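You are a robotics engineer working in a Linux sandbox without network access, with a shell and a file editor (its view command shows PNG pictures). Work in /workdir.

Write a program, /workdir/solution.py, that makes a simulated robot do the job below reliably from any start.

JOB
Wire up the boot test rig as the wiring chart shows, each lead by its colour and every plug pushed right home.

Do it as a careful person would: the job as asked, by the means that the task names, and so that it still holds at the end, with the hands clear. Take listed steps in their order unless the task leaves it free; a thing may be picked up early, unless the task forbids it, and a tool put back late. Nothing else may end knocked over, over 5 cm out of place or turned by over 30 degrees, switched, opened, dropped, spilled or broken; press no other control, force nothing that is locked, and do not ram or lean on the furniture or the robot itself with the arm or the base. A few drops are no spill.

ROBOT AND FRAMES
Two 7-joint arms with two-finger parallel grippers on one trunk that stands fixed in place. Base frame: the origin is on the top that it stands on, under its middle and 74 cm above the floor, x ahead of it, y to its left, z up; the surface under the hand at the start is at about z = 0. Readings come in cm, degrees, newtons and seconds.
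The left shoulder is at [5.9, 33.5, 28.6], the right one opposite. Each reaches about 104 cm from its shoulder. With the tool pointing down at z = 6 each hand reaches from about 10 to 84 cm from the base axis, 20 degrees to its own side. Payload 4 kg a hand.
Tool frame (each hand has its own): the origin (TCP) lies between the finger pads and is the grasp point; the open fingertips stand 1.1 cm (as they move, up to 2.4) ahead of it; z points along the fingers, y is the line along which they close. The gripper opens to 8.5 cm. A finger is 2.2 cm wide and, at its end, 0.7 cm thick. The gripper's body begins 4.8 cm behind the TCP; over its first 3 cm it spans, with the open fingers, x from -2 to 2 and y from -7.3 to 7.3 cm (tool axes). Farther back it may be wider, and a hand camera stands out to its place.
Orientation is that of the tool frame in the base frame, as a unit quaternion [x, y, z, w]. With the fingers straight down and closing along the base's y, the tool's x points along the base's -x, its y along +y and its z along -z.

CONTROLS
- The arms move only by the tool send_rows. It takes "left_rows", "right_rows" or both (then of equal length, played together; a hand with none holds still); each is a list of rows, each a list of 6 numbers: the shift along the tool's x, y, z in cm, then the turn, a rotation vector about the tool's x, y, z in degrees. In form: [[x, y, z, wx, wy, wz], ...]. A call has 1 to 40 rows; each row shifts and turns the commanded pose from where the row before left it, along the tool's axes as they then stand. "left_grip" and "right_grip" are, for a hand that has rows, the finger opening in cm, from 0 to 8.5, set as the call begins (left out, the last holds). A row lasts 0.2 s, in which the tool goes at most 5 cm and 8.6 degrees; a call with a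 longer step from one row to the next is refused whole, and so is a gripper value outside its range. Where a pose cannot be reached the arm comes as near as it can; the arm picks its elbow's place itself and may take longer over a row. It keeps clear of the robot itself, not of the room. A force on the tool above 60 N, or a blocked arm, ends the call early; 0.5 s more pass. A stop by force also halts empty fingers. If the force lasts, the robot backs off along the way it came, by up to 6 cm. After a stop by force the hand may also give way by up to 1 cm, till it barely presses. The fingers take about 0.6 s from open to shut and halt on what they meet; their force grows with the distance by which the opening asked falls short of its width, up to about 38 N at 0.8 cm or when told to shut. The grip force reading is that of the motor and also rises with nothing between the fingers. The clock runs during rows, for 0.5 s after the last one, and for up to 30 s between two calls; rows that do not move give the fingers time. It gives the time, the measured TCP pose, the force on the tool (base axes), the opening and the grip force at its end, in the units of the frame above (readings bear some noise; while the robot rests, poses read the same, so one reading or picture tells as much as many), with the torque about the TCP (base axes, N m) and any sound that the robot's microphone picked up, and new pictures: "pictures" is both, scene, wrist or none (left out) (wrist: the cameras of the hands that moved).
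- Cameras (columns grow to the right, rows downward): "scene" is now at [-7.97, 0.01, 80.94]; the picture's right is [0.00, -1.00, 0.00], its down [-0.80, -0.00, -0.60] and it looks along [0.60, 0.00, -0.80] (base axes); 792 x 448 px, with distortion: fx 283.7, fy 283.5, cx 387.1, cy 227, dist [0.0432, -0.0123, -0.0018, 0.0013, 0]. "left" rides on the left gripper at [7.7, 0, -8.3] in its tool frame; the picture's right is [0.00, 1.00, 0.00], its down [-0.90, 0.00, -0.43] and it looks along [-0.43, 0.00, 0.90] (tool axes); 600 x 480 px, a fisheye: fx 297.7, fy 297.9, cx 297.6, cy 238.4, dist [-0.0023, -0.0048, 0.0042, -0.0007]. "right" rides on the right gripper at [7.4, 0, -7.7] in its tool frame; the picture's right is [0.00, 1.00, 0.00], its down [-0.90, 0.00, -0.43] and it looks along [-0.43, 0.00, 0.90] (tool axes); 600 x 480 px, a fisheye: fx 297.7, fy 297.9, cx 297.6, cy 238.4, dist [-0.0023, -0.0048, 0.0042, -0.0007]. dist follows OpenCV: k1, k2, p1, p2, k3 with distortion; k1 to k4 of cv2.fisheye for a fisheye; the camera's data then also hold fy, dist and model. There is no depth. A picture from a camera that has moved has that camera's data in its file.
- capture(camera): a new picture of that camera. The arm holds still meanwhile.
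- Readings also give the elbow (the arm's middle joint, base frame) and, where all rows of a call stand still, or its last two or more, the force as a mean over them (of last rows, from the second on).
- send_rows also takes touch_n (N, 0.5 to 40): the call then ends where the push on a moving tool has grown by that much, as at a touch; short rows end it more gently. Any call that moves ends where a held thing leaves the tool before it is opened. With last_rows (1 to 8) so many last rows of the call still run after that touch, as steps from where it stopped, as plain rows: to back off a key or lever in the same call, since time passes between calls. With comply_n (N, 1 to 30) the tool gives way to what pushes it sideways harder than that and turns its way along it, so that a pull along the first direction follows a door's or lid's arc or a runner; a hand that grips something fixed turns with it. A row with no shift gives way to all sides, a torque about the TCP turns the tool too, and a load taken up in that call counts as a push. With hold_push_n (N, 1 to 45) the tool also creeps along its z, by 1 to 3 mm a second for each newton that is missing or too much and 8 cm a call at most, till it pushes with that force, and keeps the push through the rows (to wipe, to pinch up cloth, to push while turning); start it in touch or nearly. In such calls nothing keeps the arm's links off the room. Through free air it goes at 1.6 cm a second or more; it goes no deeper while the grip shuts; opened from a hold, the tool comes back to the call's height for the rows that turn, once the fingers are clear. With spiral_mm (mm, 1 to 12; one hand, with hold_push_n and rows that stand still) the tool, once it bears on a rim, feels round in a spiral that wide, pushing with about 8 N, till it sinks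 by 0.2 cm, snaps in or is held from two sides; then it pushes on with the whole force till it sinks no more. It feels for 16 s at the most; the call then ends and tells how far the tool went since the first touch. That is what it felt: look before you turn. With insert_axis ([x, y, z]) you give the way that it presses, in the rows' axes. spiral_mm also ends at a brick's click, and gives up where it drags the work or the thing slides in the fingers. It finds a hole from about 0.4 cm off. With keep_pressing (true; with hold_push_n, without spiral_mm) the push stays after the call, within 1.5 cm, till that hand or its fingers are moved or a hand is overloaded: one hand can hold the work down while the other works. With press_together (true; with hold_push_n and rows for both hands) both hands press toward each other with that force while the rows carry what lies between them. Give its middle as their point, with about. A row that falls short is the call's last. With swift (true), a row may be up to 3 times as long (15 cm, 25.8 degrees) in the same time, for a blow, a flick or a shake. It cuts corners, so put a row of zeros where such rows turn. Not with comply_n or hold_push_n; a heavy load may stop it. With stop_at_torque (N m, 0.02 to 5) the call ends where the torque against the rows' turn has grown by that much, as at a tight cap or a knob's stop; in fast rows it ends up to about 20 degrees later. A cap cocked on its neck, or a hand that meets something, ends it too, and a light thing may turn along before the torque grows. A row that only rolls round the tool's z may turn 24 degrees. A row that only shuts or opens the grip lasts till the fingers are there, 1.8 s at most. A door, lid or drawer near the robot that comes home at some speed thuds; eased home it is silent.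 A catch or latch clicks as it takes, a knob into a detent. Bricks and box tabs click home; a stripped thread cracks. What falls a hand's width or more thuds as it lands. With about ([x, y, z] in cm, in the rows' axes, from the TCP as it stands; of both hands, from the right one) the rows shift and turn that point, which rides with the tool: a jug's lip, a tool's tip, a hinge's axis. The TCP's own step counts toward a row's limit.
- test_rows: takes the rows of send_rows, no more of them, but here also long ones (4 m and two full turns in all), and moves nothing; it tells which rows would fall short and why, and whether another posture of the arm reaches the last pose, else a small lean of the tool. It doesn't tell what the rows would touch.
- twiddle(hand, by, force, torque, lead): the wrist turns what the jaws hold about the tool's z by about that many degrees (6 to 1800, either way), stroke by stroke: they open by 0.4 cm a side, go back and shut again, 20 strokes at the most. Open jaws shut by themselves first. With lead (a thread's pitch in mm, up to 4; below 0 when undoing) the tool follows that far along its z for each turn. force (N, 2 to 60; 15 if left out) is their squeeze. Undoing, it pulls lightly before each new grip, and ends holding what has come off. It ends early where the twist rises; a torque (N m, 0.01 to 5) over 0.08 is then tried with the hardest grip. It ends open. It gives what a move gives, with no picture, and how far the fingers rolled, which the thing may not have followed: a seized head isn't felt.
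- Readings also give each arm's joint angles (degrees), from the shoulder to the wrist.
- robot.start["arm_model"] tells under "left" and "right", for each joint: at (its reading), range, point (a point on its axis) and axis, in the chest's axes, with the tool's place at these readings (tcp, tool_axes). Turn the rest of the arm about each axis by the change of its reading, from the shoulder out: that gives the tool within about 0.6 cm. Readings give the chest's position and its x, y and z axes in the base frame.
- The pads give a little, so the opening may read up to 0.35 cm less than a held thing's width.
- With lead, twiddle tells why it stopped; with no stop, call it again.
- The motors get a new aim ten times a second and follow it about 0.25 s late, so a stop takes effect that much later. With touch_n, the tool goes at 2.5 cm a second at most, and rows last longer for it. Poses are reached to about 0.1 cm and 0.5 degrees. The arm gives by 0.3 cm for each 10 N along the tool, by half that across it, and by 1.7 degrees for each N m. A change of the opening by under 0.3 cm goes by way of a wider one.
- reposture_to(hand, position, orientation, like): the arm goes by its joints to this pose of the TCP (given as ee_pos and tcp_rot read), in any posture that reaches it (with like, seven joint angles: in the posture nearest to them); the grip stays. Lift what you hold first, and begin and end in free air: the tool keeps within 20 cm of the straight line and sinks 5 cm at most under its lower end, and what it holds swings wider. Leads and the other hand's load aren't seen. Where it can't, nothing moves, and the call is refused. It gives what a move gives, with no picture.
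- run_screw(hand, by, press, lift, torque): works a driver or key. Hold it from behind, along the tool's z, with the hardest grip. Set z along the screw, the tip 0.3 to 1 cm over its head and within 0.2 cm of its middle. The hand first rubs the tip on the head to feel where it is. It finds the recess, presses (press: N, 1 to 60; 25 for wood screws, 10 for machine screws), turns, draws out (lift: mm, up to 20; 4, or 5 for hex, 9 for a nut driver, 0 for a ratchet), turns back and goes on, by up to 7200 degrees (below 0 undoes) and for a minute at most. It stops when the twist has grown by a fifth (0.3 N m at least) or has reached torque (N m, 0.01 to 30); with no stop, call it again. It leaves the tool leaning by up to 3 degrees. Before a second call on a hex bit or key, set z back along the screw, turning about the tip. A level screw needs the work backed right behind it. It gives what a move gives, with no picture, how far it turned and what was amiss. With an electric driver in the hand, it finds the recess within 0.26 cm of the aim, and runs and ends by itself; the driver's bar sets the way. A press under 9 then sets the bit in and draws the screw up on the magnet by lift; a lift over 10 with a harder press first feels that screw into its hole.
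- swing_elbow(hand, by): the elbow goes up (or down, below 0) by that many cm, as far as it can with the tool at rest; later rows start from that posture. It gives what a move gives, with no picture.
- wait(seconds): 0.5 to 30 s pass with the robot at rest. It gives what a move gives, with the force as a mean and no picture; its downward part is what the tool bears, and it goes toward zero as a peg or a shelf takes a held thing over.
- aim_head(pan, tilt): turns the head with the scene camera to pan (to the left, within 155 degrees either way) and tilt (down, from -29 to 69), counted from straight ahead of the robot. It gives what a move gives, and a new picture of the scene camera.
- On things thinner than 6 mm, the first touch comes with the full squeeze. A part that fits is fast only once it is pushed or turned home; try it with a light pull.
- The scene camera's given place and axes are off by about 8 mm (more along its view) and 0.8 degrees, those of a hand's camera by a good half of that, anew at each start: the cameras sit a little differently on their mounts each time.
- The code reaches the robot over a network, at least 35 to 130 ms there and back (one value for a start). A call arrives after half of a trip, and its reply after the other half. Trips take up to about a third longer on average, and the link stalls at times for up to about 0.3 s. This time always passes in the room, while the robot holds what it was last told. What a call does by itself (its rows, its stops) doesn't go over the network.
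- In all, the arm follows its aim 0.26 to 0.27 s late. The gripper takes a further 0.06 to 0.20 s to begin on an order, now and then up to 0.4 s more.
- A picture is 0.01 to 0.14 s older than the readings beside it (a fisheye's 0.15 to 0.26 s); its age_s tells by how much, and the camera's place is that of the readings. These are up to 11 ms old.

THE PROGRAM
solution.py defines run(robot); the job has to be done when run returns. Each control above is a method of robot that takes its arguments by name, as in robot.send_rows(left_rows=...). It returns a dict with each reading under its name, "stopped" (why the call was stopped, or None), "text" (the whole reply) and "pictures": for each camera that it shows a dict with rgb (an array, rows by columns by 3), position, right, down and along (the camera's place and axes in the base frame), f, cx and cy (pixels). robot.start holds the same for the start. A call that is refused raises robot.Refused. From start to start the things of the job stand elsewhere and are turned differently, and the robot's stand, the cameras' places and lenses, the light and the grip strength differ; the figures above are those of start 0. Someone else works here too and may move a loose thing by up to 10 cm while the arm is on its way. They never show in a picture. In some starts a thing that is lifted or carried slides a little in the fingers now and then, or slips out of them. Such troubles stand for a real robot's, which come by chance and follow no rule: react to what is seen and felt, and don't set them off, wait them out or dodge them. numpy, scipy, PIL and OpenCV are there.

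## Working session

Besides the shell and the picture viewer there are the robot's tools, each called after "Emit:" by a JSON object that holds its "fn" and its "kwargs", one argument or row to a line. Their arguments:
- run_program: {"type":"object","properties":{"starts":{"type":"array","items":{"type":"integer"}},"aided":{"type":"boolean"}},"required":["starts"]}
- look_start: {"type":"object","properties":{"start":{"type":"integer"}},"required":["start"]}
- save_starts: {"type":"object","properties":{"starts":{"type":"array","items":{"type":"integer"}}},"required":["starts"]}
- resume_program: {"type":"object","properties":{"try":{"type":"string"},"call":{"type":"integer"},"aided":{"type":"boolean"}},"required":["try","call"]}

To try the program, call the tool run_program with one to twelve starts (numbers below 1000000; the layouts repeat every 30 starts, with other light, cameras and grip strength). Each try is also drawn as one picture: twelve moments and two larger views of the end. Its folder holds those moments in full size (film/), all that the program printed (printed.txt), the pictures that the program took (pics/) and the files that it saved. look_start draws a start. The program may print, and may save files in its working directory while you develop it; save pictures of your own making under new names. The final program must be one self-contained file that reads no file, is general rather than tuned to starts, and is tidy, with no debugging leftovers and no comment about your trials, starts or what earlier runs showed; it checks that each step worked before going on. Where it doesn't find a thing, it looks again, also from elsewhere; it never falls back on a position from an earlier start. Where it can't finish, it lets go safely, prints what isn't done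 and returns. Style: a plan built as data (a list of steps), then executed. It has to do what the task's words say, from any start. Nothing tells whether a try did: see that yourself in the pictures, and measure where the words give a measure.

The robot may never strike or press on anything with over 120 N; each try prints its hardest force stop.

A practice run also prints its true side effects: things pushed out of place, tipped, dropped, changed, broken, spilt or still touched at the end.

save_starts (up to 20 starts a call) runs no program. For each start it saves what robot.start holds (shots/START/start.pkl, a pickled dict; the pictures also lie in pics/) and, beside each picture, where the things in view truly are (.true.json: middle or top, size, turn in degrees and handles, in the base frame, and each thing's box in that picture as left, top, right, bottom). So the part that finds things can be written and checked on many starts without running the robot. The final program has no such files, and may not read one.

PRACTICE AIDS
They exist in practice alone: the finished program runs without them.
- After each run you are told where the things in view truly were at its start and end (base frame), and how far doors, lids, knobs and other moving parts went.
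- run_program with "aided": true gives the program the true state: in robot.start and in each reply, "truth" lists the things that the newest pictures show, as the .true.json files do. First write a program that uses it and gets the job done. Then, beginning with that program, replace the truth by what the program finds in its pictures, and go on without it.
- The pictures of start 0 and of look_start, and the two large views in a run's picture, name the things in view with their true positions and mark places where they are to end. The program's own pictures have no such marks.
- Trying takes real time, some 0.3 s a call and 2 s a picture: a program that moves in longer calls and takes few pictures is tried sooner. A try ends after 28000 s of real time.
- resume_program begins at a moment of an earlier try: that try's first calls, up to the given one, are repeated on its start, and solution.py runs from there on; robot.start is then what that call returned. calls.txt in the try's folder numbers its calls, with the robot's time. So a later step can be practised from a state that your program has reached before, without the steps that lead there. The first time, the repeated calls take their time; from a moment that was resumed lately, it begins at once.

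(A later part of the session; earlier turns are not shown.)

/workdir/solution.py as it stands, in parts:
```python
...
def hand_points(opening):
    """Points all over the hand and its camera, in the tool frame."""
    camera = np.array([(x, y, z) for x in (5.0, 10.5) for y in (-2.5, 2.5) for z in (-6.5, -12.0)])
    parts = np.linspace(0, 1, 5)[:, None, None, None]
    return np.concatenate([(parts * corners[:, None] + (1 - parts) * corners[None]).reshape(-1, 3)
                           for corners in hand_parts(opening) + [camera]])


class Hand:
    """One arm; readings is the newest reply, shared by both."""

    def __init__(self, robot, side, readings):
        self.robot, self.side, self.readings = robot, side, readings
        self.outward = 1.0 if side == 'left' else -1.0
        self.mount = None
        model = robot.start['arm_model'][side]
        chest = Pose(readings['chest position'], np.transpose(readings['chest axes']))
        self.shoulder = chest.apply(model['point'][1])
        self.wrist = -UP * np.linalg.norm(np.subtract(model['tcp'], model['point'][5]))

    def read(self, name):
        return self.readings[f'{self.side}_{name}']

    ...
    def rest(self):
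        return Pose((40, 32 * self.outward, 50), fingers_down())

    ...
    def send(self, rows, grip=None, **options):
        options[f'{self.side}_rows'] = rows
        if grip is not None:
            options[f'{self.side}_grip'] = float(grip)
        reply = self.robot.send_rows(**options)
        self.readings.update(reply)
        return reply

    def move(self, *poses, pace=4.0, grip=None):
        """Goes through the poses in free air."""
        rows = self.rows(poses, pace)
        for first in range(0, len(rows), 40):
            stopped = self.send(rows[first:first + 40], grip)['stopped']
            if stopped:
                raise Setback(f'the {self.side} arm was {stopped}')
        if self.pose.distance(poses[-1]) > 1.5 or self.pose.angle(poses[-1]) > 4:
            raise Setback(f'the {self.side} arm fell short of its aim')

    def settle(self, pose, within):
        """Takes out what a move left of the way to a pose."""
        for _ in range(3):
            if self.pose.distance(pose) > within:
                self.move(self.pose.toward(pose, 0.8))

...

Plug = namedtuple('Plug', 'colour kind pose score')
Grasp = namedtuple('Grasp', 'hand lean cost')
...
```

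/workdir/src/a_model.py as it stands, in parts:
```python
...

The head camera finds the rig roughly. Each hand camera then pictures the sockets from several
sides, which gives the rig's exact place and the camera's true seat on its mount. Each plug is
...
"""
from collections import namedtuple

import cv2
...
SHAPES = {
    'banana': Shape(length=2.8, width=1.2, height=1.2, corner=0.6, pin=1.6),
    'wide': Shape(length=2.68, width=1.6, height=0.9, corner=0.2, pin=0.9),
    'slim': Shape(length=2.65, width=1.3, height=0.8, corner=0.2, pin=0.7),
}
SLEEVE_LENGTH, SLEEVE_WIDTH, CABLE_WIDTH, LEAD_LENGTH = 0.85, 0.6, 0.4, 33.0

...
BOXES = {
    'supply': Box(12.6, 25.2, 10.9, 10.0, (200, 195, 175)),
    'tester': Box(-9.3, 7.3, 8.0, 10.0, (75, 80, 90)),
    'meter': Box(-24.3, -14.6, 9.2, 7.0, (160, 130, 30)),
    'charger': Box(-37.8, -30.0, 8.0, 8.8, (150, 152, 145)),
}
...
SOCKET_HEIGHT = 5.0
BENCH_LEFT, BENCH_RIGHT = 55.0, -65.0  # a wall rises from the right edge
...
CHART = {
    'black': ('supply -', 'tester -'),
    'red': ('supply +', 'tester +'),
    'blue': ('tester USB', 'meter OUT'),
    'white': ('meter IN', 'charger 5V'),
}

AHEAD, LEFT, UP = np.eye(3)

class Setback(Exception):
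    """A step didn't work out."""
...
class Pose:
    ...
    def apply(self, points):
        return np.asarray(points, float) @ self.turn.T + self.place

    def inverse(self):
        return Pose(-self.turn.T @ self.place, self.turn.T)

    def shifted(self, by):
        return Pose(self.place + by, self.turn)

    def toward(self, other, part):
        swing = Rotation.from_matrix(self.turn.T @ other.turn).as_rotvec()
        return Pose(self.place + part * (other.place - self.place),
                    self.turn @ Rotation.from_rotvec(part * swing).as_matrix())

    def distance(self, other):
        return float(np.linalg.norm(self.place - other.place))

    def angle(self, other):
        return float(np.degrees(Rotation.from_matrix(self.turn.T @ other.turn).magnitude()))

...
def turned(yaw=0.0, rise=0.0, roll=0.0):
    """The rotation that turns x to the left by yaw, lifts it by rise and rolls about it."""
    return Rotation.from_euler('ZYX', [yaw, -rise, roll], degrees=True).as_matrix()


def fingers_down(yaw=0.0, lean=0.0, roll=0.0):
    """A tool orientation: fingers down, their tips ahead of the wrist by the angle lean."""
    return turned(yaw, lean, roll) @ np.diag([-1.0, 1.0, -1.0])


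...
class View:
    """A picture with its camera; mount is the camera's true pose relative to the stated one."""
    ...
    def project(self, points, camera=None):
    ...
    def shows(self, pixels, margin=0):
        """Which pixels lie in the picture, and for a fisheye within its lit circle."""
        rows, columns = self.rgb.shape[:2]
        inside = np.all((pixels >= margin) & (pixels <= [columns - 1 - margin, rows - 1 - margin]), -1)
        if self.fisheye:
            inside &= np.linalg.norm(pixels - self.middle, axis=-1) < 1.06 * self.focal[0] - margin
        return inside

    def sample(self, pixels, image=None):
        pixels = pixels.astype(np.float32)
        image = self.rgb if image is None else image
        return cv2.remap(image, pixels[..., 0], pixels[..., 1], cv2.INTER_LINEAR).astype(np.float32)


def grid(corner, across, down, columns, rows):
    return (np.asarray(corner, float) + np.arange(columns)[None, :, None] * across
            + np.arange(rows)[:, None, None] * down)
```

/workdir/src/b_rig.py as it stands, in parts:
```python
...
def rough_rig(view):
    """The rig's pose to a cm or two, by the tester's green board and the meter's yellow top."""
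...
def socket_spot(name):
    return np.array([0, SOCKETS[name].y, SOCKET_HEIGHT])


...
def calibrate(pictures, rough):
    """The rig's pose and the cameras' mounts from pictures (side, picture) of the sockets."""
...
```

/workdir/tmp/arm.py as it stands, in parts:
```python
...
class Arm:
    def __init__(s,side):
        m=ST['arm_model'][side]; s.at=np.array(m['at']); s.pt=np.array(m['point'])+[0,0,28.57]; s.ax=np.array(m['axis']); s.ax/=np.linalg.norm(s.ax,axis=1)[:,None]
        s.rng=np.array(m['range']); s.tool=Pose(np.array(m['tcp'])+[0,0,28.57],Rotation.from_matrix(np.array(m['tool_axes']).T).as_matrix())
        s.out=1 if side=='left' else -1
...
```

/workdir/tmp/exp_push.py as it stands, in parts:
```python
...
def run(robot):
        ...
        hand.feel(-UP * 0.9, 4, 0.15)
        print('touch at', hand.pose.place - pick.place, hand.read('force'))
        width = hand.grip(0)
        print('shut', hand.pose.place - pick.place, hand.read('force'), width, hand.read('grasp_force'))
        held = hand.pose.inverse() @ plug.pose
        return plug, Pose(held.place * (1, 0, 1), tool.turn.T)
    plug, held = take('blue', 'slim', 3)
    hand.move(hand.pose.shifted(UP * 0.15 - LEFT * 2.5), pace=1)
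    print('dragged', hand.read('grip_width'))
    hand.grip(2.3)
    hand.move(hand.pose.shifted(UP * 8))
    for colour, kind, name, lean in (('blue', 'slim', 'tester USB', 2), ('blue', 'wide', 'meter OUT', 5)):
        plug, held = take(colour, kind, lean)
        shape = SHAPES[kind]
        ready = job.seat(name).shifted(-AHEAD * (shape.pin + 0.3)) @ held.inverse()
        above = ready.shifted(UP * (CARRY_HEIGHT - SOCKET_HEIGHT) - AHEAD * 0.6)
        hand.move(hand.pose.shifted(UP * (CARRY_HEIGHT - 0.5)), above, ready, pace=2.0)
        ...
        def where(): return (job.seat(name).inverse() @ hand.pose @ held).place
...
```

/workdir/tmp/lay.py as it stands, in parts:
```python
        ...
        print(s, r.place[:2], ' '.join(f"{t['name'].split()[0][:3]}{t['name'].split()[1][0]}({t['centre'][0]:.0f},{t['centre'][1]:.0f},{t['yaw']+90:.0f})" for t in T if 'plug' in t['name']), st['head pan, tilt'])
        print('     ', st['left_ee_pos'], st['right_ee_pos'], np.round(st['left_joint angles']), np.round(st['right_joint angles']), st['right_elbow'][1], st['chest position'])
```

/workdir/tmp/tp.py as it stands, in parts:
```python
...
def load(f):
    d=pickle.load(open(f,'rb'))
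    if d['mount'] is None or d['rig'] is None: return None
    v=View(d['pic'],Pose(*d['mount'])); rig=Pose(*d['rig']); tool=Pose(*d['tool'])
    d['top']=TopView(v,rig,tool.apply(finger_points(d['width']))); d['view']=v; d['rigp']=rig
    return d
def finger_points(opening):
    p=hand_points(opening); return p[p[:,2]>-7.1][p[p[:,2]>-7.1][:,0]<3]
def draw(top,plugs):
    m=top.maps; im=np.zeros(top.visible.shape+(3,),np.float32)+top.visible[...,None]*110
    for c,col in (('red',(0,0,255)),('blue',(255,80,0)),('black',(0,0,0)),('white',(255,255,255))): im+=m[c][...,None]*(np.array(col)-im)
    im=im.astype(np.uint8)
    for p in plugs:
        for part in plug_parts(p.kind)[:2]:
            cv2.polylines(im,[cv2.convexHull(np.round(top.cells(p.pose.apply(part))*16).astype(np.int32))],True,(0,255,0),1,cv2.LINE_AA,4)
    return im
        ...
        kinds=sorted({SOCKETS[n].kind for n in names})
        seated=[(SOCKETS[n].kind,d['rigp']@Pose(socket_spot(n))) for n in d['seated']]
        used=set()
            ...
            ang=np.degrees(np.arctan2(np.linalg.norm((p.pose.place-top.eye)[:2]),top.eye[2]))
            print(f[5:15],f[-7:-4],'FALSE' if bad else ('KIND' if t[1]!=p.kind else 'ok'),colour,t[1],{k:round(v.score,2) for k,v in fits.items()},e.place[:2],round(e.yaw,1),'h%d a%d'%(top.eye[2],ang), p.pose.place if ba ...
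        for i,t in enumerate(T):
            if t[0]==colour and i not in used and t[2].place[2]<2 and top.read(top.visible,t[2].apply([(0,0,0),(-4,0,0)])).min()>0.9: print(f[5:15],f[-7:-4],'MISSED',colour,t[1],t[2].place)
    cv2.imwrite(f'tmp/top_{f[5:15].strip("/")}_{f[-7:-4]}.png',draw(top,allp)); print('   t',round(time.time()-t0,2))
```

View /workdir/tmp/m.png

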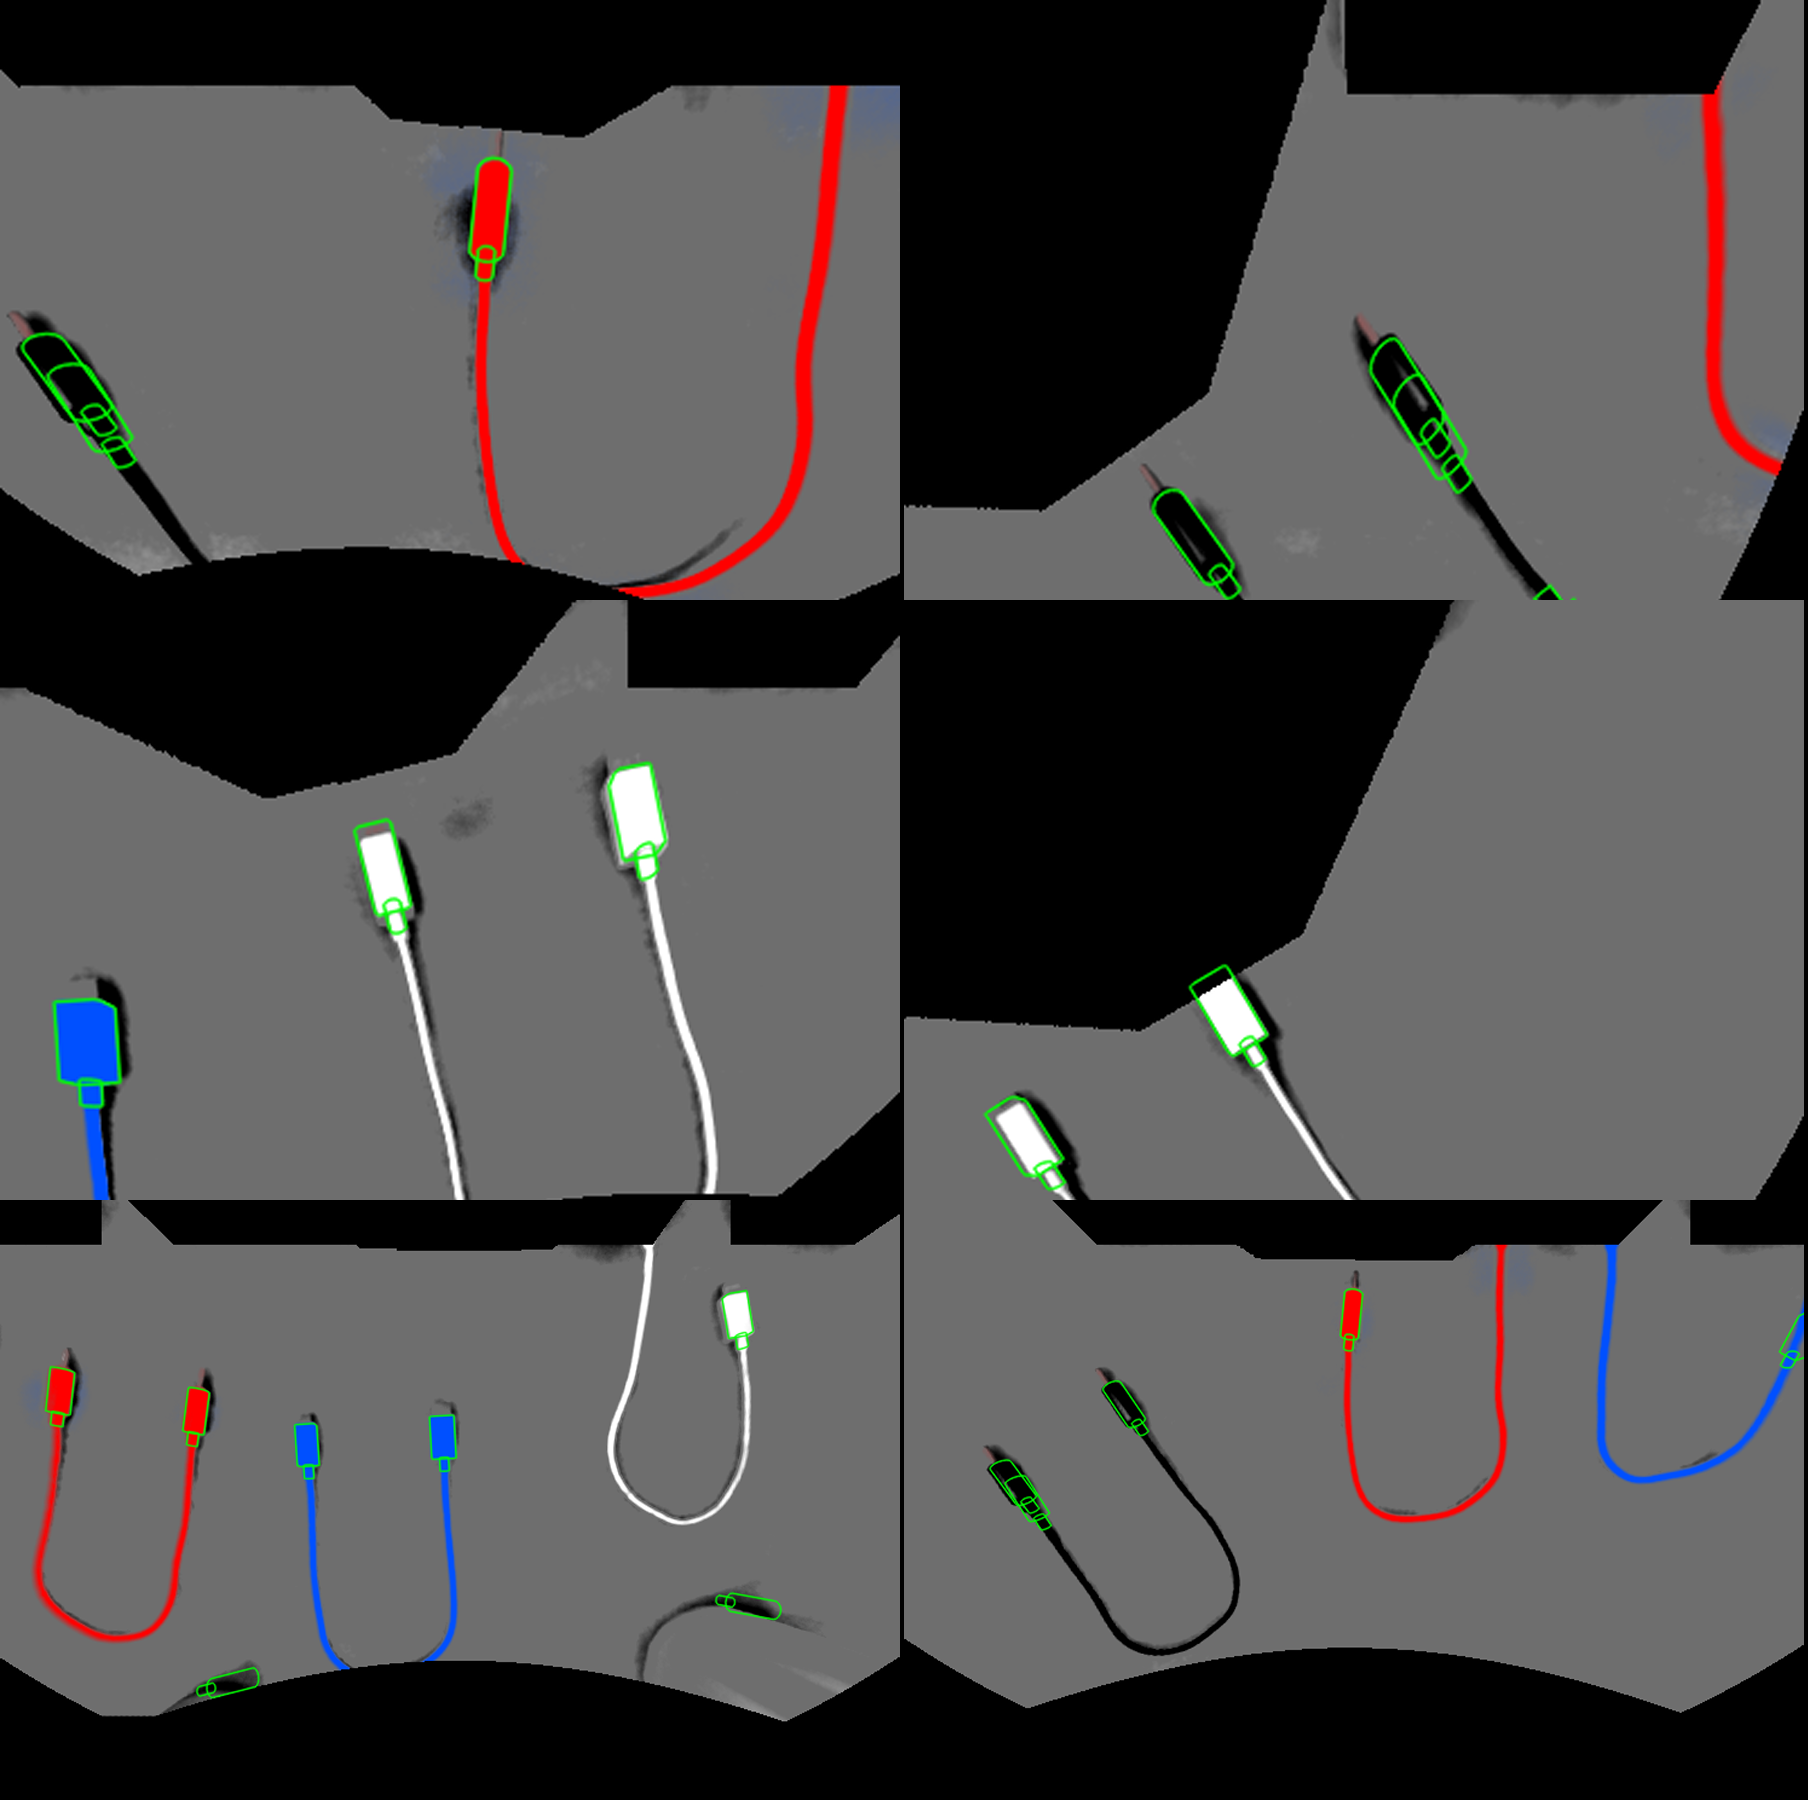

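View /workdir/tmp/m2.png

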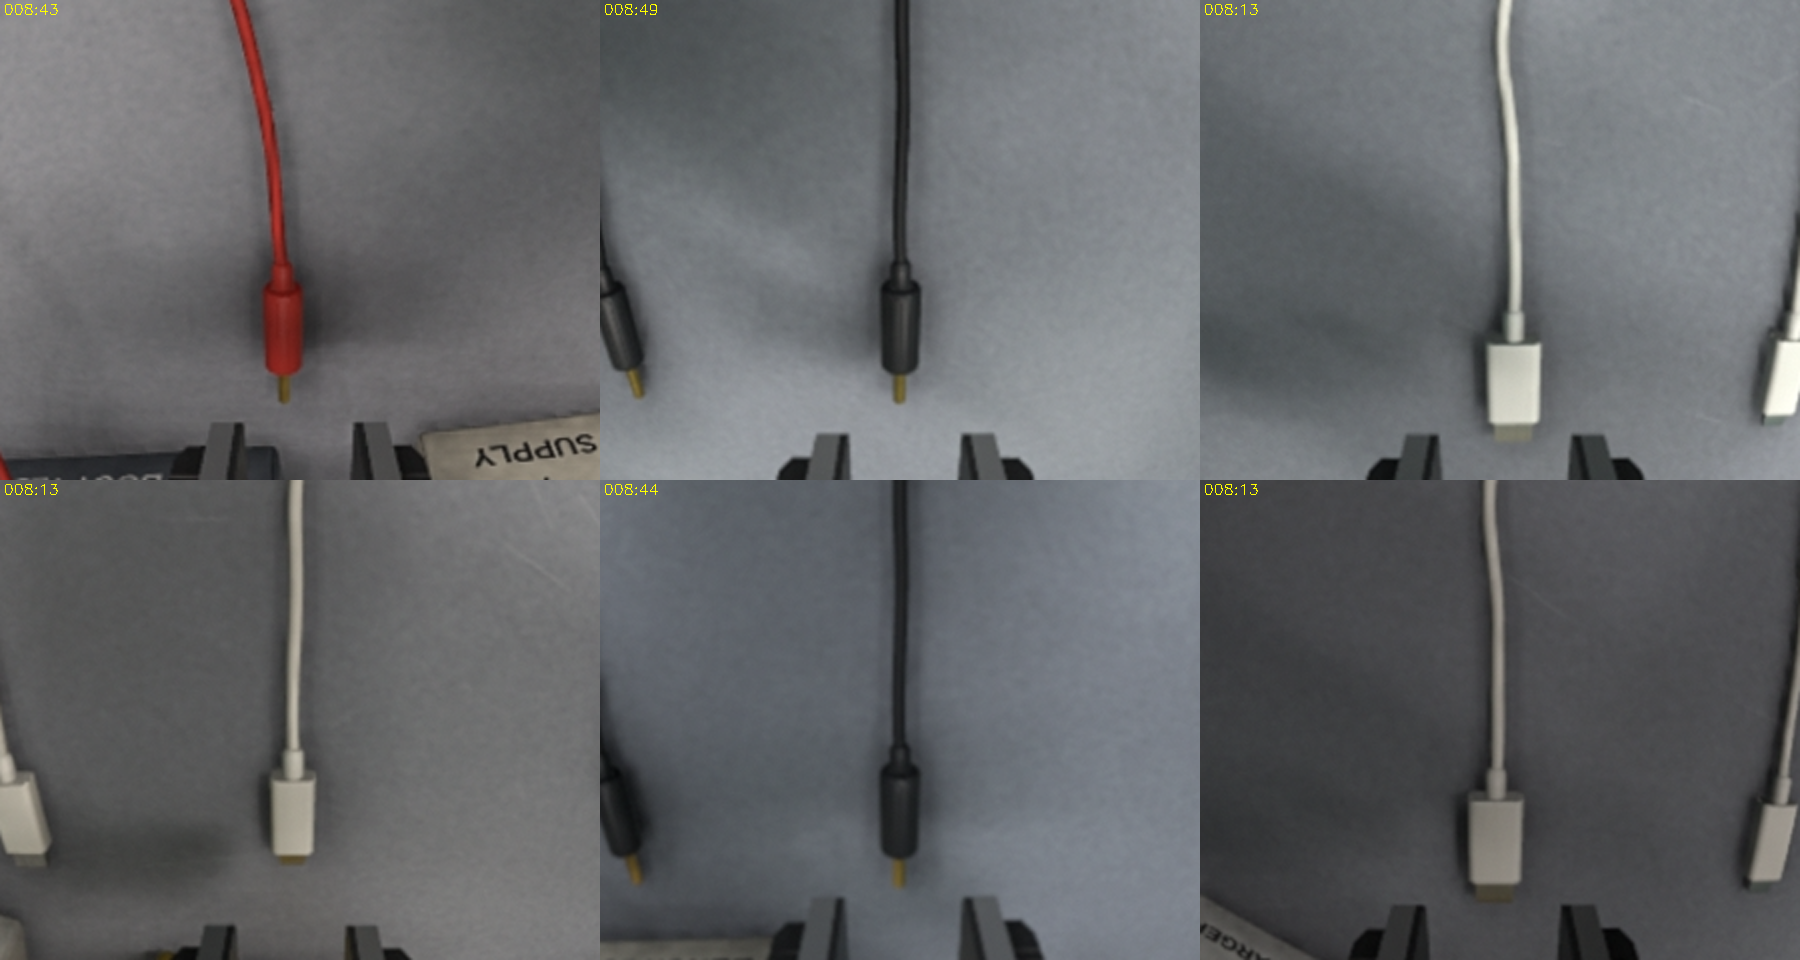

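```bash
cd /workdir; cat > src/c_plugs.py <<'EOF'
# ------------------------------------------------------------------------------------------------
# Finding the plugs

Plug = namedtuple('Plug', 'kind pose score')


def rod(front, back, width, height, corner):
    """The corners of a bar along x with rounded edges."""
    angles = np.radians(np.arange(11.25, 360, 22.5))
    ring = np.stack([np.cos(angles), np.sin(angles)], -1)
    ring = np.sign(ring) * (np.array([width, height]) / 2 - corner) + ring * corner
    return np.array([(x, y, z) for x in (front, back) for y, z in ring])


def plug_parts(kind):
    """A plug's body, its sleeve, its first bit of cable, and the room that its pin takes."""
    shape = SHAPES[kind]
    sleeve_end = -shape.length - SLEEVE_LENGTH
    return [rod(0, -shape.length, shape.width, shape.height, shape.corner),
            rod(-shape.length, sleeve_end, SLEEVE_WIDTH, SLEEVE_WIDTH, SLEEVE_WIDTH / 2),
            rod(sleeve_end, sleeve_end - 1.2, CABLE_WIDTH, CABLE_WIDTH, CABLE_WIDTH / 2),
            rod(shape.pin + 0.2, 0.15, shape.width - 0.1, 0.6, 0.2)]


def patch(xs, ys):
    """Points 0.2 apart all over a level rectangle."""
    x, y = np.meshgrid(*(np.linspace(low, high, 2 + int((high - low) / 0.2)) for low, high in (xs, ys)))
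    return np.stack([x.ravel(), y.ravel(), np.zeros(x.size)], -1)


def fill(image, points, value):
    hull = cv2.convexHull(np.round(np.clip(points, -2e4, 2e4) * 16).astype(np.int32))
    cv2.fillConvexPoly(image, hull, value, shift=4)


def colour_shares(rgb, visible):
    """How far each spot differs from the bare bench around it toward each lead's colour."""
    weight = np.repeat(visible[..., None], 3, -1).astype(np.float32)
    nearby = cv2.blur(rgb * weight, (81, 81)) / (cv2.blur(weight, (81, 81)) + 1e-6)
    small = cv2.resize(np.where(weight, rgb, nearby), None, fx=0.25, fy=0.25, interpolation=cv2.INTER_AREA)
    bench = cv2.medianBlur(np.round(np.clip(small, 0, 255)).astype(np.uint8), 17).astype(np.float32)
    bench = cv2.resize(cv2.blur(bench, (3, 3)), rgb.shape[1::-1])
    r, g, b = np.moveaxis((rgb + 2) / (bench + 2), -1, 0)
    red, blue = (r - g) / (r + g + b) / 0.25 - 0.15, (b - r) / (r + g + b) / 0.16 - 0.15
    grey = np.clip(1 - 2 * np.maximum(red, blue), 0, 1)
    headroom = np.clip(255 - bench, 6, 0.75 * bench + 6)
    return {'red': red, 'blue': blue,
            'black': grey * (0.8 - np.maximum(r, b)) / 0.27,
            'white': grey * (((rgb - bench) / headroom)[..., :2].mean(-1) - 0.2) / 0.7}


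class TopView:
    """A hand camera's picture laid flat on the bench, with a map for each lead's colour."""
    STEP, LEVEL = 0.08, 0.4

    def __init__(self, view, rig, fingers, feet):
        self.eye = view.camera.place
        self.corner = np.array([rig.place[0] + 2.5, self.eye[1] + self.eye[2], self.LEVEL])
        extent = np.array([2 * self.eye[2], self.corner[0] - self.eye[0] + 0.9 * self.eye[2]])
        spots = grid(self.corner, -LEFT * self.STEP, -AHEAD * self.STEP, *4 * (extent / self.STEP / 4).astype(int))
        pixels = view.project(spots)
        hand = np.zeros(view.rgb.shape[:2], np.uint8)
        fill(hand, view.project(fingers), 1)
        hidden = view.sample(pixels, cv2.dilate(hand, np.ones((7, 7), np.uint8))).astype(np.uint8)
        for box in BOXES.values():
            fill(hidden, self.cells(rig.apply([(x, y, z) for x in (-0.15, box.depth) for z in (0, box.height)
                                               for y in (box.right - 0.2, box.left + 0.2)])), 1)
        for foot in feet:
            fill(hidden, self.cells(Pose(foot, turned(rise=90)).apply(rod(0, 14, 14, 14, 7))), 1)
        across = spots[..., 1] - rig.place[1]
        visible = view.shows(pixels, 8) & (hidden == 0) & (across > BENCH_RIGHT + 4) & (across < BENCH_LEFT - 4)
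        self.visible = visible.astype(np.float32)
        self.maps = {colour: np.clip(share, 0, 1) * self.visible
                     for colour, share in colour_shares(view.sample(pixels), visible).items()}

    def cells(self, points):
        """Where points show in the maps, as column and row."""
        sight = np.asarray(points, float) - self.eye
        flat = self.eye + sight * (self.LEVEL - self.eye[2]) / np.minimum(sight[..., 2:], -1.0)
        return (self.corner - flat)[..., 1::-1] / self.STEP

    def spots(self, rows, columns):
        return self.corner - self.STEP * np.stack([rows, columns, np.zeros_like(rows)], -1)

    def read(self, image, points):
        return map_coordinates(image, np.moveaxis(self.cells(points)[..., ::-1], -1, 0), order=1)

    def blurred(self, image, by):
        return cv2.GaussianBlur(image, (0, 0), by / self.STEP)

    def distance_to(self, marked):
        return self.STEP * cv2.distanceTransform((~marked).astype(np.uint8), cv2.DIST_L2, 3)

    def usable(self, colour):
        """Where a colour's map can be trusted: in view and not under another lead."""
        others = [self.maps[other] for other in self.maps if other not in (colour, 'black')]
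        return self.visible * np.clip(1.2 - 1.6 * np.maximum.reduce(others), 0, 1)

    def solid(self, colour):
        """Where a lead surely shows; the shadows beside other leads don't count as black."""
        if colour != 'black':
            return self.maps[colour] > 0.5
        return (self.maps[colour] > 0.85) & (self.distance_to(self.usable(colour) < 0.5) > 0.8)

    def outline(self, colour, kind, pose):
        """Spots on and around a plug at this pose, and how much of each the plug would cover."""
        parts = plug_parts(kind)
        if colour == 'white':  # its shaded sides look like the bench
            parts[0][:, 2] = np.maximum(parts[0][:, 2], SHAPES[kind].height / 2 - 0.25)
        parts = [self.cells(pose.apply(part)) for part in parts]
        first = np.floor(np.concatenate(parts).min(0)) - 12
        size = (np.concatenate(parts).max(0) + 12 - first).astype(int)[::-1]
        fine, pin = np.zeros(size * 4, np.float32), np.zeros(size, np.uint8)
        for part in parts[:3]:
            fill(fine, (part - first) * 4 + 1.5, 1.0)
        fill(pin, parts[3] - first, 1)
        cover = cv2.resize(fine, tuple(size[::-1].tolist()), interpolation=cv2.INTER_AREA)
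        rows, columns = np.nonzero((self.distance_to(cover > 0.5) < 0.55) & ((pin == 0) | (cover > 0.9)))
        spots = self.spots(rows + first[1], columns + first[0])
        keep = (spots - self.spots(*parts[2].mean(0)[::-1])) @ pose.turn[:, 0] > 0
        return spots[keep], self.blurred(cover, 0.08)[rows, columns][keep]

    def fit(self, colour, kind, pose, usable):
        """The plug near this pose that best matches a colour's map; its score is 1 at best."""
        for _ in range(2):
            spots, cover = self.outline(colour, kind, pose)
            weight = self.read(usable, spots)
            middle = Pose(pose.apply(-1.6 * AHEAD))

            def moved(values):
                return middle @ Pose((*values[:2], 0), turned(values[2] * 30)) @ middle.inverse()

            def misses(values):
                return np.append(weight * (self.read(self.maps[colour], moved(values).apply(spots)) - cover), values)

            best = least_squares(misses, np.zeros(3), max_nfev=12)
            pose = moved(best.x) @ pose
        seen = np.sum((weight * cover) ** 2)
        return Plug(kind, pose, (seen - 2 * best.cost) / max(seen, 0.7 * np.sum(cover ** 2)))

    def first_guess(self, colour, spot):
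        """The rough pose of a plug whose body shows at a spot, by the side on which its cable leaves."""
        flat = patch((-4.8, 1.2), (-1.0, 1.0))
        plug = (flat[:, 0] < 0) & (abs(flat[:, 1]) < np.where(flat[:, 0] > -2.7, 0.7, 0.3))
        guesses = [Pose(spot, turned(yaw)) @ Pose(AHEAD * ahead)
                   for yaw in range(0, 360, 10) for ahead in np.arange(0.4, 2.5, 0.4)]
        seen = self.read(self.maps[colour], [guess.apply(flat) for guess in guesses])
        return guesses[np.argmin(np.sum((seen - plug) ** 2, -1))].shifted(-UP * self.LEVEL)

    def loose_plugs(self, colour, kinds, seats):
        """A colour's plugs on the bench, clearest first, each as its fit for every one of kinds."""
        usable = self.usable(colour)
        for seat in seats:
            fill(usable, self.cells(seat.apply(rod(0, -4.0, 2.0, 1.4, 0.5))), 0.0)
        thick = self.blurred(self.maps[colour] * usable, 0.4)
        found = []
        while len(found) < 6 and thick.max() > 0.55:
            row, column = np.unravel_index(np.argmax(thick), thick.shape)
            cv2.circle(thick, (int(column), int(row)), round(1.8 / self.STEP), 0.0, -1)
            guess = self.first_guess(colour, self.spots(row, column))
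            fits = {kind: self.fit(colour, kind, guess.shifted(UP * SHAPES[kind].height / 2), usable) for kind in kinds}
            found.append((max(fits.values(), key=lambda fit: fit.score), fits))
        plugs, taken = [], []
        for best, fits in sorted(found, key=lambda entry: -entry[0].score):
            middle = best.pose.apply(-1.6 * AHEAD)
            if best.score > 0.7 and all(np.any(abs(other.apply(middle) + 2 * AHEAD)[:2] > (3.5, 0.9)) for other in taken):
                plugs.append(fits)
                taken.append(best.pose.inverse())
        return plugs

    def plug_in(self, colour, kind, seat):
        """The plug that sticks in a socket, however far, or None."""
        usable, fits = self.usable(colour), []
        for gap in np.arange(-0.3, SHAPES[kind].pin + 0.3, 0.1):
            for aside in (-0.15, 0.0, 0.15):
                pose = seat @ Pose((-gap, aside, 0))
                spots, cover = self.outline(colour, kind, pose)
                weight = self.read(usable, spots) ** 2
                miss = np.sum(weight * (self.read(self.maps[colour], spots) - cover) ** 2)
                seen = np.sum(weight * cover ** 2)
                fits.append(Plug(kind, seat @ Pose(-gap * AHEAD), (seen - miss) / max(seen, 0.25 * np.sum(cover ** 2))))
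        best = max(fits, key=lambda fit: fit.score)
        return best if best.score > 0.7 and best.pose.distance(seat) < SHAPES[kind].pin + 0.1 else None

    def cable_poses(self, colour):
        """Poses along the thin stretches of a lead, taken to lie on the bench, x along the cable."""
        smooth = self.blurred(self.maps[colour], 0.2)
        thin = self.distance_to(self.blurred(self.maps[colour], 0.4) > 0.68) > 1.3
        ridge = smooth * (thin & self.solid(colour) & (self.distance_to(self.visible < 0.5) > 1.0))
        down, across = np.gradient(smooth)
        slopes = [self.blurred(product, 0.5) for product in (across * across - down * down, -2 * across * down)]
        poses = []
        while ridge.max() > 0.4:
            row, column = np.unravel_index(np.argmax(ridge), ridge.shape)
            cv2.circle(ridge, (int(column), int(row)), round(0.9 / self.STEP), 0.0, -1)
            yaw = np.degrees(np.arctan2(slopes[1][row, column], slopes[0][row, column])) / 2
            spot = self.spots(row, column)
            poses.append(Pose(spot + (self.eye - spot) * (CABLE_WIDTH / 2 - self.LEVEL) / self.eye[2], turned(yaw)))
        return poses


EOF
cat > src/d_hand.py <<'EOF'
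# ------------------------------------------------------------------------------------------------
# The hands

TIP = 2.36  # from the TCP to the tips of nearly shut fingers
PAD_HALF_WIDTH, FINGER_THICKNESS = 1.1, 0.8
REST_POSTURE = [-8.0, 14.0, -12.0, 45.0, 3.0, 115.0, 150.0]
STILL = [0.0] * 6


def hand_points(opening, fingers_only=False):
    """Points all over the hand and its camera, in the tool frame."""
    def part(*levels):
        return np.array([(side * x, y, z) for x, ys, z in levels for y in ys for side in (-1, 1)])

    inner = opening / 2
    parts = [part((1.15, (inner, inner + FINGER_THICKNESS), TIP), (1.15, (inner, inner + 1.3), -1.2)),
             part((1.4, (inner, inner + 2.4), -1.0), (1.4, (2.0, 6.6), -5.0), (1.4, (2.0, 7.0), -7.0)),
             part((2.0, (inner, inner + 1.8), -1.8), (2.0, (0.4, 2.4), -6.0))]
    parts += [corners * (1, -1, 1) for corners in parts]
    if not fingers_only:
        parts += [part((2.0, (-4.0, 4.0), -4.8), (3.0, (-7.3, 7.3), -7.8), (4.5, (-4.5, 4.5), -12.0)),
                  part((2.8, (-4.5, 4.5), -6.0), (2.8, (-4.5, 4.5), -12.0)) + 7.7 * AHEAD]
    shares = np.linspace(0, 0.5, 4)[:, None, None, None]
    return np.concatenate([(shares * corners[:, None] + (1 - shares) * corners[None]).reshape(-1, 3)
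                           for corners in parts])


def row_between(before, after):
    step = before.inverse() @ after
    return [*step.place.tolist(), *Rotation.from_matrix(step.turn).as_rotvec(degrees=True).tolist()]


class Hand:
    """One arm; readings is the newest reply, shared by both."""

    def __init__(self, robot, side, readings):
        self.robot, self.side, self.readings = robot, side, readings
        self.outward = 1.0 if side == 'left' else -1.0
        self.rest = Pose((44, 33 * self.outward, 54), fingers_down(30 * self.outward, -5))
        self.mount = None
        model = robot.start['arm_model'][side]
        chest = Pose(readings['chest position'], np.transpose(readings['chest axes']))
        self.shoulder = chest.apply(model['point'][1])
        self.wrist = -UP * np.linalg.norm(np.subtract(model['tcp'], model['point'][5]))

    def read(self, name):
        return self.readings[f'{self.side}_{name}']

    @property
    def pose(self):
        return Pose(self.read('ee_pos'), Rotation.from_quat(self.read('tcp_rot')).as_matrix())

    def slack(self, poses, wall):
        """Roughly how many cm the arm keeps from its limits on the way through these poses.

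        A hand turned inward of its arm makes the elbow swing out, on the right toward the wall.
        """
        wrists = np.array([pose.apply(self.wrist) for pose in poses])
        arms = np.linspace(wrists, np.append(wrists[1:], wrists[-1:], 0), 5) - self.shoulder
        spans = np.linalg.norm(arms, axis=-1)
        headings = (np.array([pose.yaw - 180 for pose in poses]) * self.outward + 90) % 360 - 90
        inward = np.degrees(np.arctan2(arms[0, :, 1] * self.outward, arms[0, :, 0])) - headings
        elbow = self.shoulder[1] + 0.4 * arms[0, :, 1].min() - 0.5 * max(0.0, inward.max() + 8)
        other_arm = np.linalg.norm((wrists - self.shoulder * (1, -1, 1))[:, :2], axis=1)
        return min(spans.min() - 25.5, 72.0 - spans.max(), other_arm.min() - 19.5, (42 - inward.max()) / 4,
                   170 - headings.max(), 170 - np.ptp(headings), elbow - wall - 9 if self.outward < 0 else 9)

    def reaches(self, poses):
        rows = [row_between(*pair) for pair in zip([self.pose, *poses], poses)]
        return 'fall short' not in self.robot.test_rows(**{f'{self.side}_rows': rows})['text']

    def send(self, rows, grip=None, **options):
        options[f'{self.side}_rows'] = rows
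        if grip is not None:
            options[f'{self.side}_grip'] = float(grip)
        reply = self.robot.send_rows(**options)
        self.readings.update(reply)
        return reply

    def go(self, poses, pace, grip=None, **options):
        """Heads through the poses at pace cm a row; returns why it was stopped, if it was."""
        way = [self.pose]
        for pose in poses:
            start = way[-1]
            count = int(np.ceil(max(start.distance(pose) / pace, start.angle(pose) / 7.0, 0.5)))
            way += [start.toward(pose, (i + 1) / count) for i in range(count)]
        rows = [row_between(*pair) for pair in zip(way, way[1:])]
        for first in range(0, len(rows), 40):
            stopped = self.send(rows[first:first + 40], grip, **options)['stopped']
            if stopped:
                return stopped
        return None

    def move(self, *poses, pace=4.0, **options):
        """Goes through the poses in free air."""
        stopped = self.go(poses, pace, **options)
        if stopped:
            raise Setback(f'the {self.side} arm was {stopped}')
        if self.pose.distance(poses[-1]) > 1.5 or self.pose.angle(poses[-1]) > 4:
            raise Setback(f'the {self.side} arm fell short of its aim')

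    def settle(self, pose, within):
        """Takes out what a move left of the way to a pose."""
        for _ in range(3):
            if self.pose.distance(pose) > within:
                self.move(self.pose.toward(pose, 0.8))

    def feel(self, pose, force, pace):
        """Creeps toward a pose until the push on the tool has grown by force; tells whether it did."""
        return bool(self.go([pose], pace, touch_n=force))

    def grip(self, opening):
        self.send([STILL], opening)
        return self.read('grip_width')

    def picture(self):
        return self.send([STILL], pictures='wrist')['pictures'][self.side]

    def park(self):
        """Rises out of the other arm's way and takes a posture that leaves every joint room."""
        here = self.pose
        raised = here.shifted(UP * max(0.0, 17 - here.place[2]))
        self.go([raised, Pose((44, np.clip(here.place[1], -33, 33), 48), here.turn)], 4.8, grip=3.0)
        try:
            self.readings.update(self.robot.reposture_to(
                hand=self.side, position=self.rest.place.tolist(), like=REST_POSTURE,
                orientation=Rotation.from_matrix(self.rest.turn).as_quat().tolist()))
        except self.robot.Refused:
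            self.move(self.rest)


EOF
cat > src/e_job.py <<'EOF'
# ------------------------------------------------------------------------------------------------
# The job

Grasp = namedtuple('Grasp', 'hand tool way')  # tool: the tool's pose in the frame of what it holds
GRIP_BEHIND = 1.85  # from a plug's front to the middle of the pads
SPARE_OPENING = 1.0
CARRY_HEIGHT = 7.5
HOVER = 9.0 * UP
LEANS = (8, 5, 11, 2, 14, -1, 17, -4)  # fingers near upright get the deepest hold on a flat plug
SHIFT_LEANS = (0, 8, -8, 16, -16, 24, -24)
SURVEY_VIEWS = ((0, 0, 25, 0), (-3, -22, 12, -15), (-6, 22, 25, 10), (-12, 0, 8, 18), (-17, 0, 18, -10))


def tool_on(height, behind, lean, yaw=0.0):
    """The tool's pose in the frame of a thing that it holds with the fingertips on the bench."""
    turn = fingers_down(yaw, lean)
    lowest = PAD_HALF_WIDTH * abs(np.sin(np.radians(lean))) - height / 2
    return Pose(-behind * AHEAD - (TIP + lowest / np.cos(np.radians(lean))) * turn[:, 2], turn)


class Job:
    def __init__(self, robot):
        self.robot = robot
        readings = dict(robot.start)
        self.hands = [Hand(robot, side, readings) for side in ('left', 'right')]
        self.feet = [np.zeros(3)] + [hand.shoulder * (1, 1, 0) for hand in self.hands]
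        self.working = None
        self.rig = None
        self.last_seen = {}  # for a socket, the pose of the plug that belongs in it
        self.seated = set()
        self.tries = Counter()

    # ---- room

    def take_turn(self, hand):
        if self.working not in (None, hand):
            self.working.park()
        self.working = hand
        return hand

    def make_room(self):
        for hand in sorted(self.hands, key=lambda hand: -hand.outward * hand.pose.place[1]):
            hand.park()

    def clear_hands(self):
        self.take_turn(None)

    def seat(self, name):
        return self.rig @ Pose(socket_spot(name))

    def clearance(self, points):
        """The least distance from points to the boxes and the plugs in them."""
        points = self.rig.inverse().apply(points)
        blocks = [((0, box.right, 0), (box.depth, box.left, box.height)) for box in BOXES.values()]
        blocks += [socket_spot(name) + [(-4.5, -0.8, -0.8), (0, 0.8, 0.6)] for name in self.seated]
        return min(np.linalg.norm(np.clip(points, low, high) - points, axis=1).min() for low, high in blocks)

    def grasps(self, tool, way, width):
        """The grasps, with their slack, by which a held thing can go through these poses."""
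        poses = [pose @ tool for pose in way]
        slacks = [(hand.slack(poses, self.rig.place[1] + BENCH_RIGHT), hand) for hand in self.hands]
        found = [(slack, Grasp(hand, tool, poses)) for slack, hand in slacks if slack > 0]
        body = hand_points(width + SPARE_OPENING) if found else None
        return found if found and all(self.clearance(pose.apply(body)) > 0.3 for pose in poses) else []

    def choose(self, grasps):
        """The first of these grasps that the robot confirms it can carry out."""
        for grasp in islice(grasps, 8):
            if self.take_turn(grasp.hand).reaches([grasp.way[0].shifted(1.5 * HOVER), *grasp.way]):
                return grasp
        return None

    # ---- looking

    def survey(self):
        """Finds the rig and the hand cameras' mounts."""
        heads = ((0, 58), (0, 48), (-15, 62), (15, 62))
        roughs = (rough_rig(View(self.robot.aim_head(pan=pan, tilt=tilt)['pictures']['scene'])) for pan, tilt in heads)
        rough = next(filter(None, roughs), None)
        if rough is None:
            raise Setback('the rig is nowhere to be seen')
        pictures = []
        for hand in self.hands:
            self.take_turn(hand)
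            for across, yaw, lean, roll in SURVEY_VIEWS:
                pose = Pose((rough.place[0] - 5, across * hand.outward, 13),
                            fingers_down(yaw * hand.outward, lean, roll * hand.outward))
                if hand.reaches([pose]):
                    hand.move(pose)
                    pictures.append((hand.side, hand.picture()))
        rig, mounts, agreeing = calibrate(pictures, rough)
        if min(agreeing.values()) < 10:
            raise Setback('too few sockets showed clearly')
        self.rig = rig
        for hand in self.hands:
            hand.mount = mounts[hand.side]

    def look(self, hand):
        view = View(hand.picture(), hand.mount)
        fingers = hand.pose.apply(hand_points(hand.read('grip_width'), fingers_only=True))
        return TopView(view, self.rig, fingers, self.feet)

    def overview(self, y, back=0.0):
        """Looks down on the bench in front of the rig, about this y."""
        y = float(np.clip(y, max(-40, self.rig.place[1] + BENCH_RIGHT + 24), 40))
        hand = self.take_turn(max(self.hands, key=lambda hand: y * hand.outward + 28 * (hand is self.working)))
        turn = fingers_down(np.clip(y * hand.outward - 20, 0, 20) * hand.outward, -20)
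        pose = Pose((self.rig.place[0] - 2.6 - back, y, 17 + back), turn)
        raised = hand.pose.shifted(UP * max(0.0, 16 - hand.pose.place[2]))
        if not hand.reaches([raised, pose]):
            hand.park()
            raised = hand.pose
        hand.move(raised, pose, pace=4.8, grip=2.6)
        return self.look(hand)

    def loose_plugs(self, top, colour):
        """The loose plugs of a lead that a view shows, by the socket that each belongs in."""
        names = [name for name in CHART[colour] if name not in self.seated]
        kinds = [SOCKETS[name].kind for name in names]
        found = top.loose_plugs(colour, set(kinds), [self.seat(name) for name in self.seated])[:len(names)]

        def merit(pairs):
            plugs = [(fits[SOCKETS[name].kind], self.seat(name)) for name, fits in pairs]
            return sum(plug.score - 2e-5 * plug.pose.distance(seat) ** 2 for plug, seat in plugs)

        pairs = max((list(zip(order, found)) for order in permutations(names)), key=merit)
        plugs = {name: fits[SOCKETS[name].kind] for name, fits in pairs}
        self.last_seen.update({name: plug.pose for name, plug in plugs.items()})
        return plugs

    def scan(self):
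        """Notes where the leads lie."""
        sightings = {colour: [] for colour in CHART}
        for across in (-28, -3, 22):
            top = self.overview(self.rig.place[1] + across)
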